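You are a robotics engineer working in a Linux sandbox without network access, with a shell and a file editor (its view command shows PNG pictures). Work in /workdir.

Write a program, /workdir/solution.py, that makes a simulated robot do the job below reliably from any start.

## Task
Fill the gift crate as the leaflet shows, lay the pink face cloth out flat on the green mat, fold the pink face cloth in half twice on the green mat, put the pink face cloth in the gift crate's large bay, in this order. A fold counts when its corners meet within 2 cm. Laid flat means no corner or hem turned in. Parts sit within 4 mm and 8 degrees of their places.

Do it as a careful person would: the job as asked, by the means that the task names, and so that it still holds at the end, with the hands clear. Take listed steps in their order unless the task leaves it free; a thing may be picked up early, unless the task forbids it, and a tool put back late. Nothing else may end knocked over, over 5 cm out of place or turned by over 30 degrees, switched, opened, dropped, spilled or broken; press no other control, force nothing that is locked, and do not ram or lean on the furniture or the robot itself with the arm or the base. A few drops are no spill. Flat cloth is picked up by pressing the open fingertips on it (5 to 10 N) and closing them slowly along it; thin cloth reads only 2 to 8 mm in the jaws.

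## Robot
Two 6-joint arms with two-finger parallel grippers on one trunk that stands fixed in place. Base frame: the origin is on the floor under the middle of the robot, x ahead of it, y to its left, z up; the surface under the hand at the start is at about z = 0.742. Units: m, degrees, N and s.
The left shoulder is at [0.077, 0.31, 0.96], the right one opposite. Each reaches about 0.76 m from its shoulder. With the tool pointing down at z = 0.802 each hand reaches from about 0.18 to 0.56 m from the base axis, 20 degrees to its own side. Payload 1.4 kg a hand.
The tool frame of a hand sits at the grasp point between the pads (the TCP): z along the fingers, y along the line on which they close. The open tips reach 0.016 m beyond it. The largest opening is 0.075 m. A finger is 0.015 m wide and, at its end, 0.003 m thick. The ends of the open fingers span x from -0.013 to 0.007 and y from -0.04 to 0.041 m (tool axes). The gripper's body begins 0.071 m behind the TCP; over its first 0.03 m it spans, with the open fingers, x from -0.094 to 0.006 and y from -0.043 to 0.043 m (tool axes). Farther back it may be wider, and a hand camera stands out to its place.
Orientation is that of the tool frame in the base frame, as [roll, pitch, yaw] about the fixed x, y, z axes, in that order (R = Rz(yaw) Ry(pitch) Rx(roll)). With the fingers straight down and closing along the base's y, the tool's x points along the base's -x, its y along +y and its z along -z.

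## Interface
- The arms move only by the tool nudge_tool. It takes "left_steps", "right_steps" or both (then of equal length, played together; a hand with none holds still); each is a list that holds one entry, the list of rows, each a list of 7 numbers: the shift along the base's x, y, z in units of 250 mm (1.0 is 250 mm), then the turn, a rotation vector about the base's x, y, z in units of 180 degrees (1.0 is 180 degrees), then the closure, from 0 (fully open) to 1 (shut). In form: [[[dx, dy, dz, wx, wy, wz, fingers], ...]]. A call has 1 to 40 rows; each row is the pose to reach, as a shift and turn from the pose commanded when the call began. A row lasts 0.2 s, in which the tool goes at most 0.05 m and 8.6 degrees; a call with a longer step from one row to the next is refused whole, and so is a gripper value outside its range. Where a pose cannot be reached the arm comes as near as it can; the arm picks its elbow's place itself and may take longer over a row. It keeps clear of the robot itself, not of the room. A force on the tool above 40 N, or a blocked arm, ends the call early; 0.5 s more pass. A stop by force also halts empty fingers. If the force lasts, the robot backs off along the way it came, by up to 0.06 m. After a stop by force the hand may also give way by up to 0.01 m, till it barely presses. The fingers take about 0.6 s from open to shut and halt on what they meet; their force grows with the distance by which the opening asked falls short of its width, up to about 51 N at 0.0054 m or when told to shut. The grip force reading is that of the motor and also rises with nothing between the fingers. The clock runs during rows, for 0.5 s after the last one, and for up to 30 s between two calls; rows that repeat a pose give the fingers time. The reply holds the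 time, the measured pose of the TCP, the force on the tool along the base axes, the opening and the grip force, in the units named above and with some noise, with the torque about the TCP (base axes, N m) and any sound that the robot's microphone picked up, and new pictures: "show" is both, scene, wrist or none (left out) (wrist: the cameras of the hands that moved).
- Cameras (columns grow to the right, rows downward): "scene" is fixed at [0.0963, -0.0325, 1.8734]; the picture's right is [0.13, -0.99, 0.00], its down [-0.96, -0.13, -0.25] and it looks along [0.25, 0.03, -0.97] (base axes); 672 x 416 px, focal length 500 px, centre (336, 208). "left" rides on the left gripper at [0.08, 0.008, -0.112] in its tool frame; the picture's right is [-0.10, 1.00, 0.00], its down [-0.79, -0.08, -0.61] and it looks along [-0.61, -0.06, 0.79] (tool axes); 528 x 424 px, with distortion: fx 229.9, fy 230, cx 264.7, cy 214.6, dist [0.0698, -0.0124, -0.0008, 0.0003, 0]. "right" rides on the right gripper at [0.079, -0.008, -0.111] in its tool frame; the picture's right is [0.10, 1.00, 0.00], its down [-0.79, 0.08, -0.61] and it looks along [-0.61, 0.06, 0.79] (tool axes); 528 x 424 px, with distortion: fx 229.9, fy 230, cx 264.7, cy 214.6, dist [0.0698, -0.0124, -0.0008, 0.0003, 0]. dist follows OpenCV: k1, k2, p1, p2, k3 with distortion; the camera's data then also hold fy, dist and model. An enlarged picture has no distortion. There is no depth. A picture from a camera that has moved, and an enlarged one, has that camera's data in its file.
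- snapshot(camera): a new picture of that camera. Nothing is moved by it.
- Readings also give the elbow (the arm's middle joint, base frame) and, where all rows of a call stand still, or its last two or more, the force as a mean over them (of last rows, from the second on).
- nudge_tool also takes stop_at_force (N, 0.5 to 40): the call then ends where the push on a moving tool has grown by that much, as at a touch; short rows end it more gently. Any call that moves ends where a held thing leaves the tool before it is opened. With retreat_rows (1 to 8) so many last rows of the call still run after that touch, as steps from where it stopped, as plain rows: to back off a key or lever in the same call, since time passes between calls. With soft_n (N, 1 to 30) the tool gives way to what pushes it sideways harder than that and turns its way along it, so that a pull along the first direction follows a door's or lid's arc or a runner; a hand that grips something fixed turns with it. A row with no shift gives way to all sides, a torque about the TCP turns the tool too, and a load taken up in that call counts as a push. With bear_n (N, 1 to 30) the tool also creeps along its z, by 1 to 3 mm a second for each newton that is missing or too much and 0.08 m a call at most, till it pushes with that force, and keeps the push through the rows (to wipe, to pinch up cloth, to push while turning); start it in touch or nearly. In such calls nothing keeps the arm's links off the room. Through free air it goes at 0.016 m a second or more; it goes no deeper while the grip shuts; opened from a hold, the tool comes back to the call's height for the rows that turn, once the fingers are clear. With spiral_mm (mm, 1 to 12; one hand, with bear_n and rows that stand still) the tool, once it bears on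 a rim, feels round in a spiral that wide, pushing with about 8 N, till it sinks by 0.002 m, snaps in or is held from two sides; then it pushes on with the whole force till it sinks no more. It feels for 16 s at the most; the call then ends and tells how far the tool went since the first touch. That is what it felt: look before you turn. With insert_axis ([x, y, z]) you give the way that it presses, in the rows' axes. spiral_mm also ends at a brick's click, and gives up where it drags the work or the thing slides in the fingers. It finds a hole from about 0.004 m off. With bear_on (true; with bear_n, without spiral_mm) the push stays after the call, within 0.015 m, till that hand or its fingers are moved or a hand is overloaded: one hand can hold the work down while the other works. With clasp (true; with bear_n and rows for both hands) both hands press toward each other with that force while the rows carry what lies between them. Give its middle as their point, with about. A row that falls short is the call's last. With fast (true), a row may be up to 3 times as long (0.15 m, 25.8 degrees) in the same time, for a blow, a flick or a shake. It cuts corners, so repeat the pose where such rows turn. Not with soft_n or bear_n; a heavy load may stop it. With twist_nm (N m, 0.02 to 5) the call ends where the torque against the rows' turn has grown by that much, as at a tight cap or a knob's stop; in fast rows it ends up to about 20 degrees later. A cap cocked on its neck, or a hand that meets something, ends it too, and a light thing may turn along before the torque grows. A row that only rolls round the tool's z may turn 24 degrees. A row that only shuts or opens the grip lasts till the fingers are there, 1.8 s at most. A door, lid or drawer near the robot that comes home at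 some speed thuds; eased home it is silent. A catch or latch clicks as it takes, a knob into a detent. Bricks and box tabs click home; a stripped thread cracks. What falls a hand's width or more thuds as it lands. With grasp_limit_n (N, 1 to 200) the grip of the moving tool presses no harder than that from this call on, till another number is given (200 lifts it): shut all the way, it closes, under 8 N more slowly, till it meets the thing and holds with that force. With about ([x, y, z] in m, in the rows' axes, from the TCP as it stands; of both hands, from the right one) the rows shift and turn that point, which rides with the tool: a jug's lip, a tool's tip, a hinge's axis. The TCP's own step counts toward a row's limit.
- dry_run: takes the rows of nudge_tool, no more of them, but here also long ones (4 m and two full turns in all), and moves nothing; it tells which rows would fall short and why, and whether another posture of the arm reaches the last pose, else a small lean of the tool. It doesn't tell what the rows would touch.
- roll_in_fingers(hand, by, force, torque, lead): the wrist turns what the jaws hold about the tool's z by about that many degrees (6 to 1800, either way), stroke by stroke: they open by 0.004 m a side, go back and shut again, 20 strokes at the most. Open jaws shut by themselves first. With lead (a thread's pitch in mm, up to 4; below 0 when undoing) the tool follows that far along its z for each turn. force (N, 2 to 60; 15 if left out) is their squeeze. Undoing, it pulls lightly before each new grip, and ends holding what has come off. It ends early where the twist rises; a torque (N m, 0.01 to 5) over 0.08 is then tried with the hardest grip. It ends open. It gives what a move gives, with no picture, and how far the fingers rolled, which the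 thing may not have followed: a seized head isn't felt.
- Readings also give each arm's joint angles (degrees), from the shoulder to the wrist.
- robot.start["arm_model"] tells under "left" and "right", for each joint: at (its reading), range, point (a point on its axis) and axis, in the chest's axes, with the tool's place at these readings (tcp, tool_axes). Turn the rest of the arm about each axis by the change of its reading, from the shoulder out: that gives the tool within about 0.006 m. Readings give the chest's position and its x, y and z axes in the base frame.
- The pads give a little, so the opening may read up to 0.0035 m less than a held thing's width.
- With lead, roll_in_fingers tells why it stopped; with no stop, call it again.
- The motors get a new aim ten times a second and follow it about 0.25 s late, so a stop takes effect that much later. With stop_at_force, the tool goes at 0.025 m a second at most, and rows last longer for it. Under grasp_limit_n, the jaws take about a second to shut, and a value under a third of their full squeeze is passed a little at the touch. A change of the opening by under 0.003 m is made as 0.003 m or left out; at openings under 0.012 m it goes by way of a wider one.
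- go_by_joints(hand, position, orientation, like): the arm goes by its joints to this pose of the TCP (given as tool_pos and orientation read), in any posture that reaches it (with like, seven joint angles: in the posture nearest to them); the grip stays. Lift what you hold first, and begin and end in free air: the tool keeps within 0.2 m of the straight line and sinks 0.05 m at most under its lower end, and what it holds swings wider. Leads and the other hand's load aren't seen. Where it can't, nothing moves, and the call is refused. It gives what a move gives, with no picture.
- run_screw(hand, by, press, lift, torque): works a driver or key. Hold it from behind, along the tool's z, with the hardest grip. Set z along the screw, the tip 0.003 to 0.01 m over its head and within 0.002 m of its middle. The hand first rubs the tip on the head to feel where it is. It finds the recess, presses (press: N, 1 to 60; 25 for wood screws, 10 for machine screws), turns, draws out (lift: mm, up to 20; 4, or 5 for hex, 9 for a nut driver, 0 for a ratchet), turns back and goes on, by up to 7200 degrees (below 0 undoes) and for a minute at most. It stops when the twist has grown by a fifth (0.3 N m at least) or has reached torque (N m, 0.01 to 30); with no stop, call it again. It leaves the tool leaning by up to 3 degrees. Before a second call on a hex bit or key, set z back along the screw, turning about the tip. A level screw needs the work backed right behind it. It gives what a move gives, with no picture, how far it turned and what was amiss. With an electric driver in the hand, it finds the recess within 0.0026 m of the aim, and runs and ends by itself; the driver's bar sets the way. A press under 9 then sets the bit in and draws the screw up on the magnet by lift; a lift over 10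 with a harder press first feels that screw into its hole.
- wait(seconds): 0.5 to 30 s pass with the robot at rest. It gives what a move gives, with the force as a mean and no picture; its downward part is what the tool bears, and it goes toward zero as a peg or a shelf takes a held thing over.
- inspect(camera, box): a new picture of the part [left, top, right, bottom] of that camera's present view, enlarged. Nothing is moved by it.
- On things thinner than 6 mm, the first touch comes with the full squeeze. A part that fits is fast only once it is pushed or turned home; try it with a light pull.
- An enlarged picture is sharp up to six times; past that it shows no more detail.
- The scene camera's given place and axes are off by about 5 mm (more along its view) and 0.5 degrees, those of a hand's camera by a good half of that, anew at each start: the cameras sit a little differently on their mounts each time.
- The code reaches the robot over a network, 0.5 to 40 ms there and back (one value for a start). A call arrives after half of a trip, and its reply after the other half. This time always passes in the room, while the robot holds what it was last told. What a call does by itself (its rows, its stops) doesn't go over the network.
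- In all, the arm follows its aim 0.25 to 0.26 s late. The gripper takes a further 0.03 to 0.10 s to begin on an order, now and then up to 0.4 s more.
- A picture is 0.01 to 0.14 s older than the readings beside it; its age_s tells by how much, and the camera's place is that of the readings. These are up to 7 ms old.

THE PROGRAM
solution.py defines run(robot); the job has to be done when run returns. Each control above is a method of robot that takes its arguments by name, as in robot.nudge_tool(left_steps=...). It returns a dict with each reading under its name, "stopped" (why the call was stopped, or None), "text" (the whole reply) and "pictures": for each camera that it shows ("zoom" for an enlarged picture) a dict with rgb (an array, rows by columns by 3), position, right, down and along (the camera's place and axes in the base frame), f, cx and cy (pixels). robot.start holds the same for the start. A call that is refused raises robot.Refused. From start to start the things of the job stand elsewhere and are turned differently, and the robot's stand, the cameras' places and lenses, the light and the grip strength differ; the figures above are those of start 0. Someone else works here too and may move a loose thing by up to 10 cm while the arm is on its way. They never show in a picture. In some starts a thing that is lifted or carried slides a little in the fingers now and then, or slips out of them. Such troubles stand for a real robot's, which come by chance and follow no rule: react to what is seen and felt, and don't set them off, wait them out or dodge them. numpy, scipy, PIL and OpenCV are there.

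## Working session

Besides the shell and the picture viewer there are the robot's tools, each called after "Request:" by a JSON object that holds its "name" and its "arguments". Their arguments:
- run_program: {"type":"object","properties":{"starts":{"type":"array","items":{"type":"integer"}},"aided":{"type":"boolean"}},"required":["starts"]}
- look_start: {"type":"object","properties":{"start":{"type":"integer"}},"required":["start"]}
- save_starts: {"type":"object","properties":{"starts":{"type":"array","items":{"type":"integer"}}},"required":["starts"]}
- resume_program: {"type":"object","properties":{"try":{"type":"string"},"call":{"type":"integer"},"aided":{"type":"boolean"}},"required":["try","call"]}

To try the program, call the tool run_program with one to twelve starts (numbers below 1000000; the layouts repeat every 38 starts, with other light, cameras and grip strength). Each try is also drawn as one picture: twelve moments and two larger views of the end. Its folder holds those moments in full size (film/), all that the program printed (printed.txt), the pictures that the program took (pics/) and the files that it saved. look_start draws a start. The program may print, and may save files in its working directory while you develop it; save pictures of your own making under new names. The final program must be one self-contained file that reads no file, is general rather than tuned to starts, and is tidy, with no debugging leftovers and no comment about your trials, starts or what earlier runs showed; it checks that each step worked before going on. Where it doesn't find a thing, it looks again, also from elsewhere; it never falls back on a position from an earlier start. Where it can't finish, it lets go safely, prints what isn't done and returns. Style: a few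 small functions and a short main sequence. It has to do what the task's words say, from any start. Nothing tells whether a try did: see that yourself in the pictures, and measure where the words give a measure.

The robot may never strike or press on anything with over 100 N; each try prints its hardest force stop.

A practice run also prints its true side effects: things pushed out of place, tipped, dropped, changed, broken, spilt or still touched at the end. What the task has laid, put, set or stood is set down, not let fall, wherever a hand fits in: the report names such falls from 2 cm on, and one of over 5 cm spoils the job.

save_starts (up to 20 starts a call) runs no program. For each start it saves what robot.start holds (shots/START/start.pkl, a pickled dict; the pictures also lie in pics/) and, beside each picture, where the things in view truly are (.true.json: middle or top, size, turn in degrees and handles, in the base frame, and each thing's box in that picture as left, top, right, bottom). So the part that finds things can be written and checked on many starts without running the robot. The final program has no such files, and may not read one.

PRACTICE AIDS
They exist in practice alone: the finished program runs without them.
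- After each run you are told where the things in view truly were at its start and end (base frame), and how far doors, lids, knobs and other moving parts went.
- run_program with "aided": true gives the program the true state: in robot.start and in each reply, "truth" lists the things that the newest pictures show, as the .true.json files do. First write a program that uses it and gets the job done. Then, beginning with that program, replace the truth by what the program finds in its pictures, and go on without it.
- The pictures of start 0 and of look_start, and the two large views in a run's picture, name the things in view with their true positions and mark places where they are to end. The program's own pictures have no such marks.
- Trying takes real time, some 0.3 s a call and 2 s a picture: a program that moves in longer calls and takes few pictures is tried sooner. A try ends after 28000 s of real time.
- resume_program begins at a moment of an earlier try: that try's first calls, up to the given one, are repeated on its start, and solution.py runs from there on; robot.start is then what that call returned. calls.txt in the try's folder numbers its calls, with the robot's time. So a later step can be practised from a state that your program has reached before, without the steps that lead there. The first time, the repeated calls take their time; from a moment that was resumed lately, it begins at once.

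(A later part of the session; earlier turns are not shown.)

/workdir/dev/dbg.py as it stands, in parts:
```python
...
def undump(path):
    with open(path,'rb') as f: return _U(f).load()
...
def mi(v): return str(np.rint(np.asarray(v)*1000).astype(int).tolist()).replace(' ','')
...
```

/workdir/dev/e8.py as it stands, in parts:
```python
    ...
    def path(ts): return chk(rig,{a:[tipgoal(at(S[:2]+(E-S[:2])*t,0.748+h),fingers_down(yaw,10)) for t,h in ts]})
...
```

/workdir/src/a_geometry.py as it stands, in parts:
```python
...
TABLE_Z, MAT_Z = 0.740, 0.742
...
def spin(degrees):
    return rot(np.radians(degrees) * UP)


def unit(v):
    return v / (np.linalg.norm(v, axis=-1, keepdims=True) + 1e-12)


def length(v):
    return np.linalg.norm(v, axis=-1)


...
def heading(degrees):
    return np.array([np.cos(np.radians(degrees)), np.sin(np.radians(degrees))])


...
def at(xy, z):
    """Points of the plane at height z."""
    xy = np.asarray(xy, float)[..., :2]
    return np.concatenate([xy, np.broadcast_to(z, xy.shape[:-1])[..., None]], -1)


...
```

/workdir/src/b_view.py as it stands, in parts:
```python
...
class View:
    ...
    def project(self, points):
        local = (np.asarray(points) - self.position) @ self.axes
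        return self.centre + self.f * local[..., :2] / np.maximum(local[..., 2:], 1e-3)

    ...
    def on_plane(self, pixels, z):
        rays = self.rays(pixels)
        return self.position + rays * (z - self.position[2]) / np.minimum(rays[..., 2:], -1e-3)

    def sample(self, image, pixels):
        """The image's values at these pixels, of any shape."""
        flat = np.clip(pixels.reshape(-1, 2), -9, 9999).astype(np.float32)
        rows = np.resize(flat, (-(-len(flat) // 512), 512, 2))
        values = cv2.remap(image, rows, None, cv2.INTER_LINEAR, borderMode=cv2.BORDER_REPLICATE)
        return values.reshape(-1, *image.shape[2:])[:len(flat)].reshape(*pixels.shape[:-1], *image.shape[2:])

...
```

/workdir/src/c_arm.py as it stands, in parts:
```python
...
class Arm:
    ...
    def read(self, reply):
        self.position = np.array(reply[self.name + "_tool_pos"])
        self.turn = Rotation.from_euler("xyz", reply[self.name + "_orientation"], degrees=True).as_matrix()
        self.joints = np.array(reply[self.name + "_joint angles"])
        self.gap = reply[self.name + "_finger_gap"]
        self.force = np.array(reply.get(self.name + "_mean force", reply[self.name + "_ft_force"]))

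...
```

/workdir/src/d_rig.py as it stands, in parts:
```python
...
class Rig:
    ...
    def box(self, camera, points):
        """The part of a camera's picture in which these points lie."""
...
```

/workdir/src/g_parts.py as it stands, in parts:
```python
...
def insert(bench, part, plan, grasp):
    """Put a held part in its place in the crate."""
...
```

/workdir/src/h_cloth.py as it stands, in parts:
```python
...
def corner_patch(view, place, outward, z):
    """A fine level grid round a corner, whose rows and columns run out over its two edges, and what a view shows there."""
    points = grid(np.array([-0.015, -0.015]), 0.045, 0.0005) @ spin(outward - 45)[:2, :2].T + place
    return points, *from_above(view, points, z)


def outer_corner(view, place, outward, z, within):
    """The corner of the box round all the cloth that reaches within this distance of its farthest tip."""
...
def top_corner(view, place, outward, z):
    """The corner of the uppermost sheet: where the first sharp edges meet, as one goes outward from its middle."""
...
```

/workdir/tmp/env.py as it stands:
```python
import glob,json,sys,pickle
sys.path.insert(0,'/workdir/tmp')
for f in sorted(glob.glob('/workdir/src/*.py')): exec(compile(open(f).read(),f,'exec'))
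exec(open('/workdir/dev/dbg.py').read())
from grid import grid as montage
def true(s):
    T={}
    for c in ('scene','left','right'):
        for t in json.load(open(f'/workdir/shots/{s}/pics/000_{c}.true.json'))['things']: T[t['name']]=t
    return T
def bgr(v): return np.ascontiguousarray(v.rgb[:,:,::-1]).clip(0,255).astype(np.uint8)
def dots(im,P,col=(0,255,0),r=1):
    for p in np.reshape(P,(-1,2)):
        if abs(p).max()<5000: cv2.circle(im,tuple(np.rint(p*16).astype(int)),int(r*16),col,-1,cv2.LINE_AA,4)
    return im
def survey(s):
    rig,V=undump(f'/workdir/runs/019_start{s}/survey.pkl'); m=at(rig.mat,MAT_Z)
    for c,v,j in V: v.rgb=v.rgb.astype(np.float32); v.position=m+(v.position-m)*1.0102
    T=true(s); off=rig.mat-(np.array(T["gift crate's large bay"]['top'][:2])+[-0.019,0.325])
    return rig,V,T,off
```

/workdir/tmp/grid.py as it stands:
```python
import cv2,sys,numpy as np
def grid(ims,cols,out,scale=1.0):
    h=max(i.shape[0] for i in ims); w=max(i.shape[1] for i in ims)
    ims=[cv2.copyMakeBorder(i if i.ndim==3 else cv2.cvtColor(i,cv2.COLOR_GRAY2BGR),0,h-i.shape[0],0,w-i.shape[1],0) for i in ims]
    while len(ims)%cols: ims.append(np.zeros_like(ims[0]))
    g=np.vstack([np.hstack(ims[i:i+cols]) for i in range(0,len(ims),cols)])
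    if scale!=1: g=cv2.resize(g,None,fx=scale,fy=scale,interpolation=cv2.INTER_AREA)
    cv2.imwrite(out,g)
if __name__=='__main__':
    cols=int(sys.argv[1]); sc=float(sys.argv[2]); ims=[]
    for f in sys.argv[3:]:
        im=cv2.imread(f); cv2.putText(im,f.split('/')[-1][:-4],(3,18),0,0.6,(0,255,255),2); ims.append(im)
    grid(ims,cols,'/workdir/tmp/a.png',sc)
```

View /workdir/tmp/a.png

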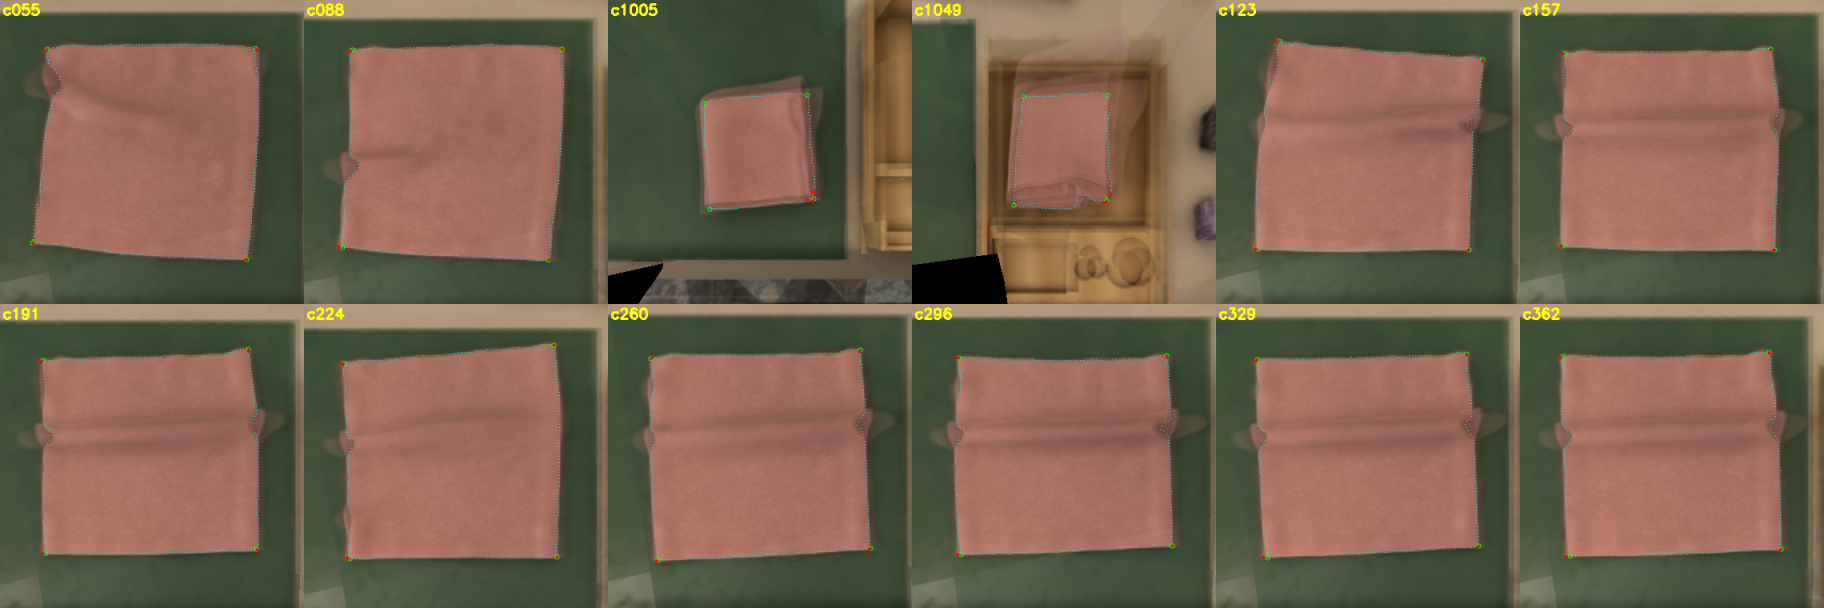

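```bash
cd /workdir; cat > tmp/k4.py <<'E'
import sys; sys.path.insert(0,'tmp')
from env import *
if len(sys.argv)>2: exec(open(sys.argv[2]).read())
ims=[];E=[]
for f in sorted(glob.glob(sys.argv[1])):
    place,outward,layers,offm,V,m=undump(f)
    for v in V: v.rgb=v.rgb.astype(np.float32)
    low = MAT_Z + (0.003 if offm < 0 else 0.006); high=low+0.0065*layers; R=spin(outward-45)[:2,:2]
    m=m[np.argsort(m[:,2])]
    top=top_corner(V[0],place,outward,high); bot=outer_corner(V[-1],place,outward,low,0.0015); box=outer_corner(V[0], place, outward, (low + high) / 2, 0.012) - 0.002 * heading(outward)
    et=min(((top-p[:2])@R for p in m[-(layers//2):]),key=length); eb=min(((bot-p[:2])@R for p in m[:layers//2]),key=length); ex=box@R-(m[:,:2]@R).max(0)
    found=np.array([bot,top,box])[:layers]
    E.append([layers,*et,*eb,*ex,length(found[:,None]-found).max()-length(m[:,None,:2]-m[:,:2]).max()])
    if length(et)>0.0055 or length(eb)>0.0055:
        print(f[5:],layers,'top',mi(et),'bot',mi(eb),'z',mi(m[:,2]-low),*[mi(unit(at(place,low)-v.position)/10) for v in V])
        row=[]
        for v,z,p in ((V[0],high,top),(V[-1],low,bot)):
            P,t,_=corner_patch(v,place,outward,z); im=np.ascontiguousarray(v.sample(v.rgb,v.project(at(P,z)))[:,:,::-1].clip(0,255).astype(np.uint8))
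            im=cv2.resize(im,None,fx=1.3,fy=1.3); px=lambda p:((p-P[0,0])@R)/0.0005*1.3
            dots(im,px(v.on_plane(v.project(m),z)[:,:2]),(0,255,255),2); dots(im,px(p),(255,0,0),2); row.append(im)
        ims.append(np.hstack(row))
E=np.array(E)
for l in (2,4):
    e=E[E[:,0]==l,1:]*1000; print(l,len(e),'med',np.median(e,0).round(1),'sd',e.std(0).round(1))
n=4; ims+=[ims[0]*0]*(-len(ims)%n)
cv2.imwrite('tmp/a.png',np.vstack([np.hstack(ims[i:i+n]) for i in range(0,len(ims),n)]))
E
python3 tmp/k4.py 'runs/039_start*/k*.pkl'
```

```text
039_start1/k476.pkl 2 top [-9,3] bot [-1,-2] z [1,16] [-2,-2,-100] [42,56,-72]
039_start1/k572.pkl 4 top [-1,0] bot [7,0] z [0,2,29,34] [-1,-2,-100] [51,49,-71]
039_start13/k121.pkl 2 top [5,-6] bot [2,-7] z [0,16] [-1,3,-100] [16,-52,-84]
039_start13/k202.pkl 4 top [9,2] bot [8,0] z [0,3,10,19] [-2,-4,-100] [46,53,-71]
039_start13/k591.pkl 2 top [4,-6] bot [2,-5] z [2,15] [0,4,-100] [38,-26,-89]
039_start13/k675.pkl 4 top [8,-1] bot [10,-2] z [0,6,12,26] [-2,-4,-100] [35,42,-84]
039_start14/k196.pkl 4 top [2,2] bot [-5,-5] z [0,6,12,20] [0,-7,-100] [49,53,-69]
039_start17/k198.pkl 4 top [0,2] bot [-9,10] z [0,7,14,20] [17,-8,-98] [55,44,-71]
039_start17/k751.pkl 2 top [14,10] bot [-1,0] z [0,14] [0,1,-100] [50,-50,-71]
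039_start17/k831.pkl 4 top [-1,2] bot [-8,-2] z [9,16,28,40] [16,-7,-98] [54,46,-71]
039_start2/k103.pkl 2 top [-5,4] bot [-3,2] z [0,14] [-1,-2,-100] [47,52,-71]
039_start2/k114.pkl 2 top [9,6] bot [-4,3] z [0,13] [-2,2,-100] [40,-39,-83]
039_start2/k199.pkl 4 top [-8,4] bot [-4,-2] z [0,5,12,30] [0,-6,-100] [48,52,-71]
039_start2/k760.pkl 2 top [-3,5] bot [-5,2] z [4,12] [-1,-2,-100] [37,40,-84]
039_start2/k771.pkl 2 top [-2,1] bot [-5,3] z [0,17] [-1,3,-100] [35,-43,-83]
039_start2/k813.pkl 4 top [-3,5] bot [-5,3] z [3,7,12,20] [-1,-2,-100] [35,42,-84]
039_start2/k854.pkl 4 top [6,-3] bot [2,-4] z [0,1,13,24] [0,-6,-100] [47,53,-71]
039_start5/k197.pkl 4 top [3,6] bot [0,0] z [0,5,10,14] [-1,-6,-100] [57,42,-71]
2 30 med [ 1.2  0.5 -0.6 -0.4 -1.2 -0.9 -1.1] sd [4.1 3.2 1.9 2.1 1.8 2.3 4.1]
4 30 med [ 0.7 -0.  -0.4 -0.1 -1.  -0.1 -3.4] sd [3.1 2.5 3.9 2.6 3.3 2.3 2.9]
```

View /workdir/tmp/a.png

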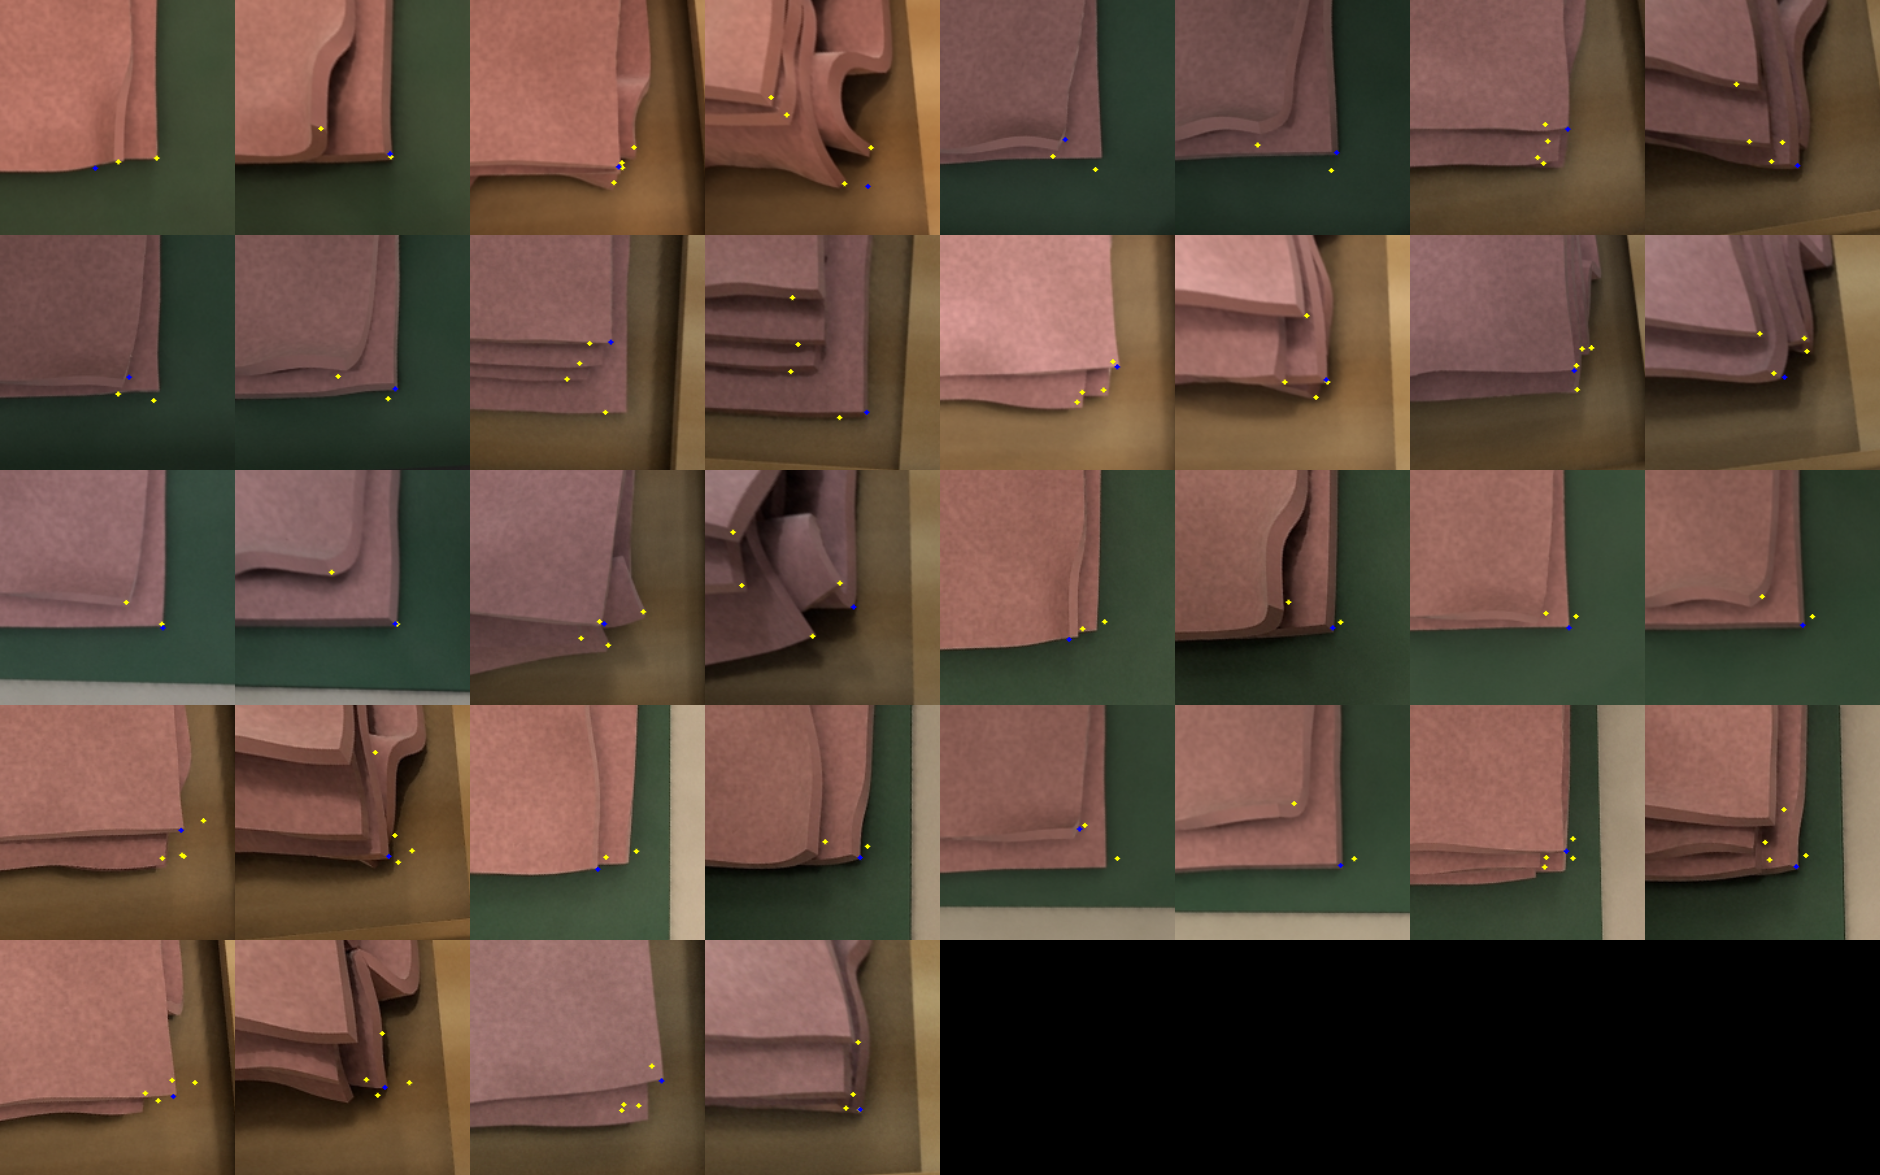

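```bash
cd /workdir && wc -l src/*.py dev/*.py && cat mk.sh
```

```text
    95 src/a_geometry.py
   223 src/b_view.py
   169 src/c_arm.py
   332 src/d_rig.py
   208 src/e_things.py
    89 src/f_bench.py
   336 src/g_parts.py
   158 src/h_cloth.py
   278 src/i_fold.py
    60 dev/base.py
    10 dev/c1.py
    14 dev/c2.py
    31 dev/c3.py
    19 dev/c4.py
    45 dev/cl.py
   108 dev/dbg.py
    19 dev/e1.py
     3 dev/e10.py
    16 dev/e11.py
    12 dev/e12.py
    29 dev/e13.py
    16 dev/e14.py
    20 dev/e2.py
    13 dev/e3.py
    12 dev/e4.py
    10 dev/e5.py
    15 dev/e6.py
    21 dev/e7.py
    17 dev/e8.py
    17 dev/e9.py
    37 dev/kin.py
    23 dev/lab.py
     6 dev/p1.py
    10 dev/x1.py
    15 dev/x2.py
    15 dev/x3.py
    22 dev/x6.py
    14 dev/x7.py
  2537 total
#!/bin/bash
cd /workdir; cat src/*.py > solution.py; for f in "$@"; do cat dev/$f.py >> solution.py; done; python3 -m py_compile solution.py && python3 tmp/lint.py solution.py && echo built
```

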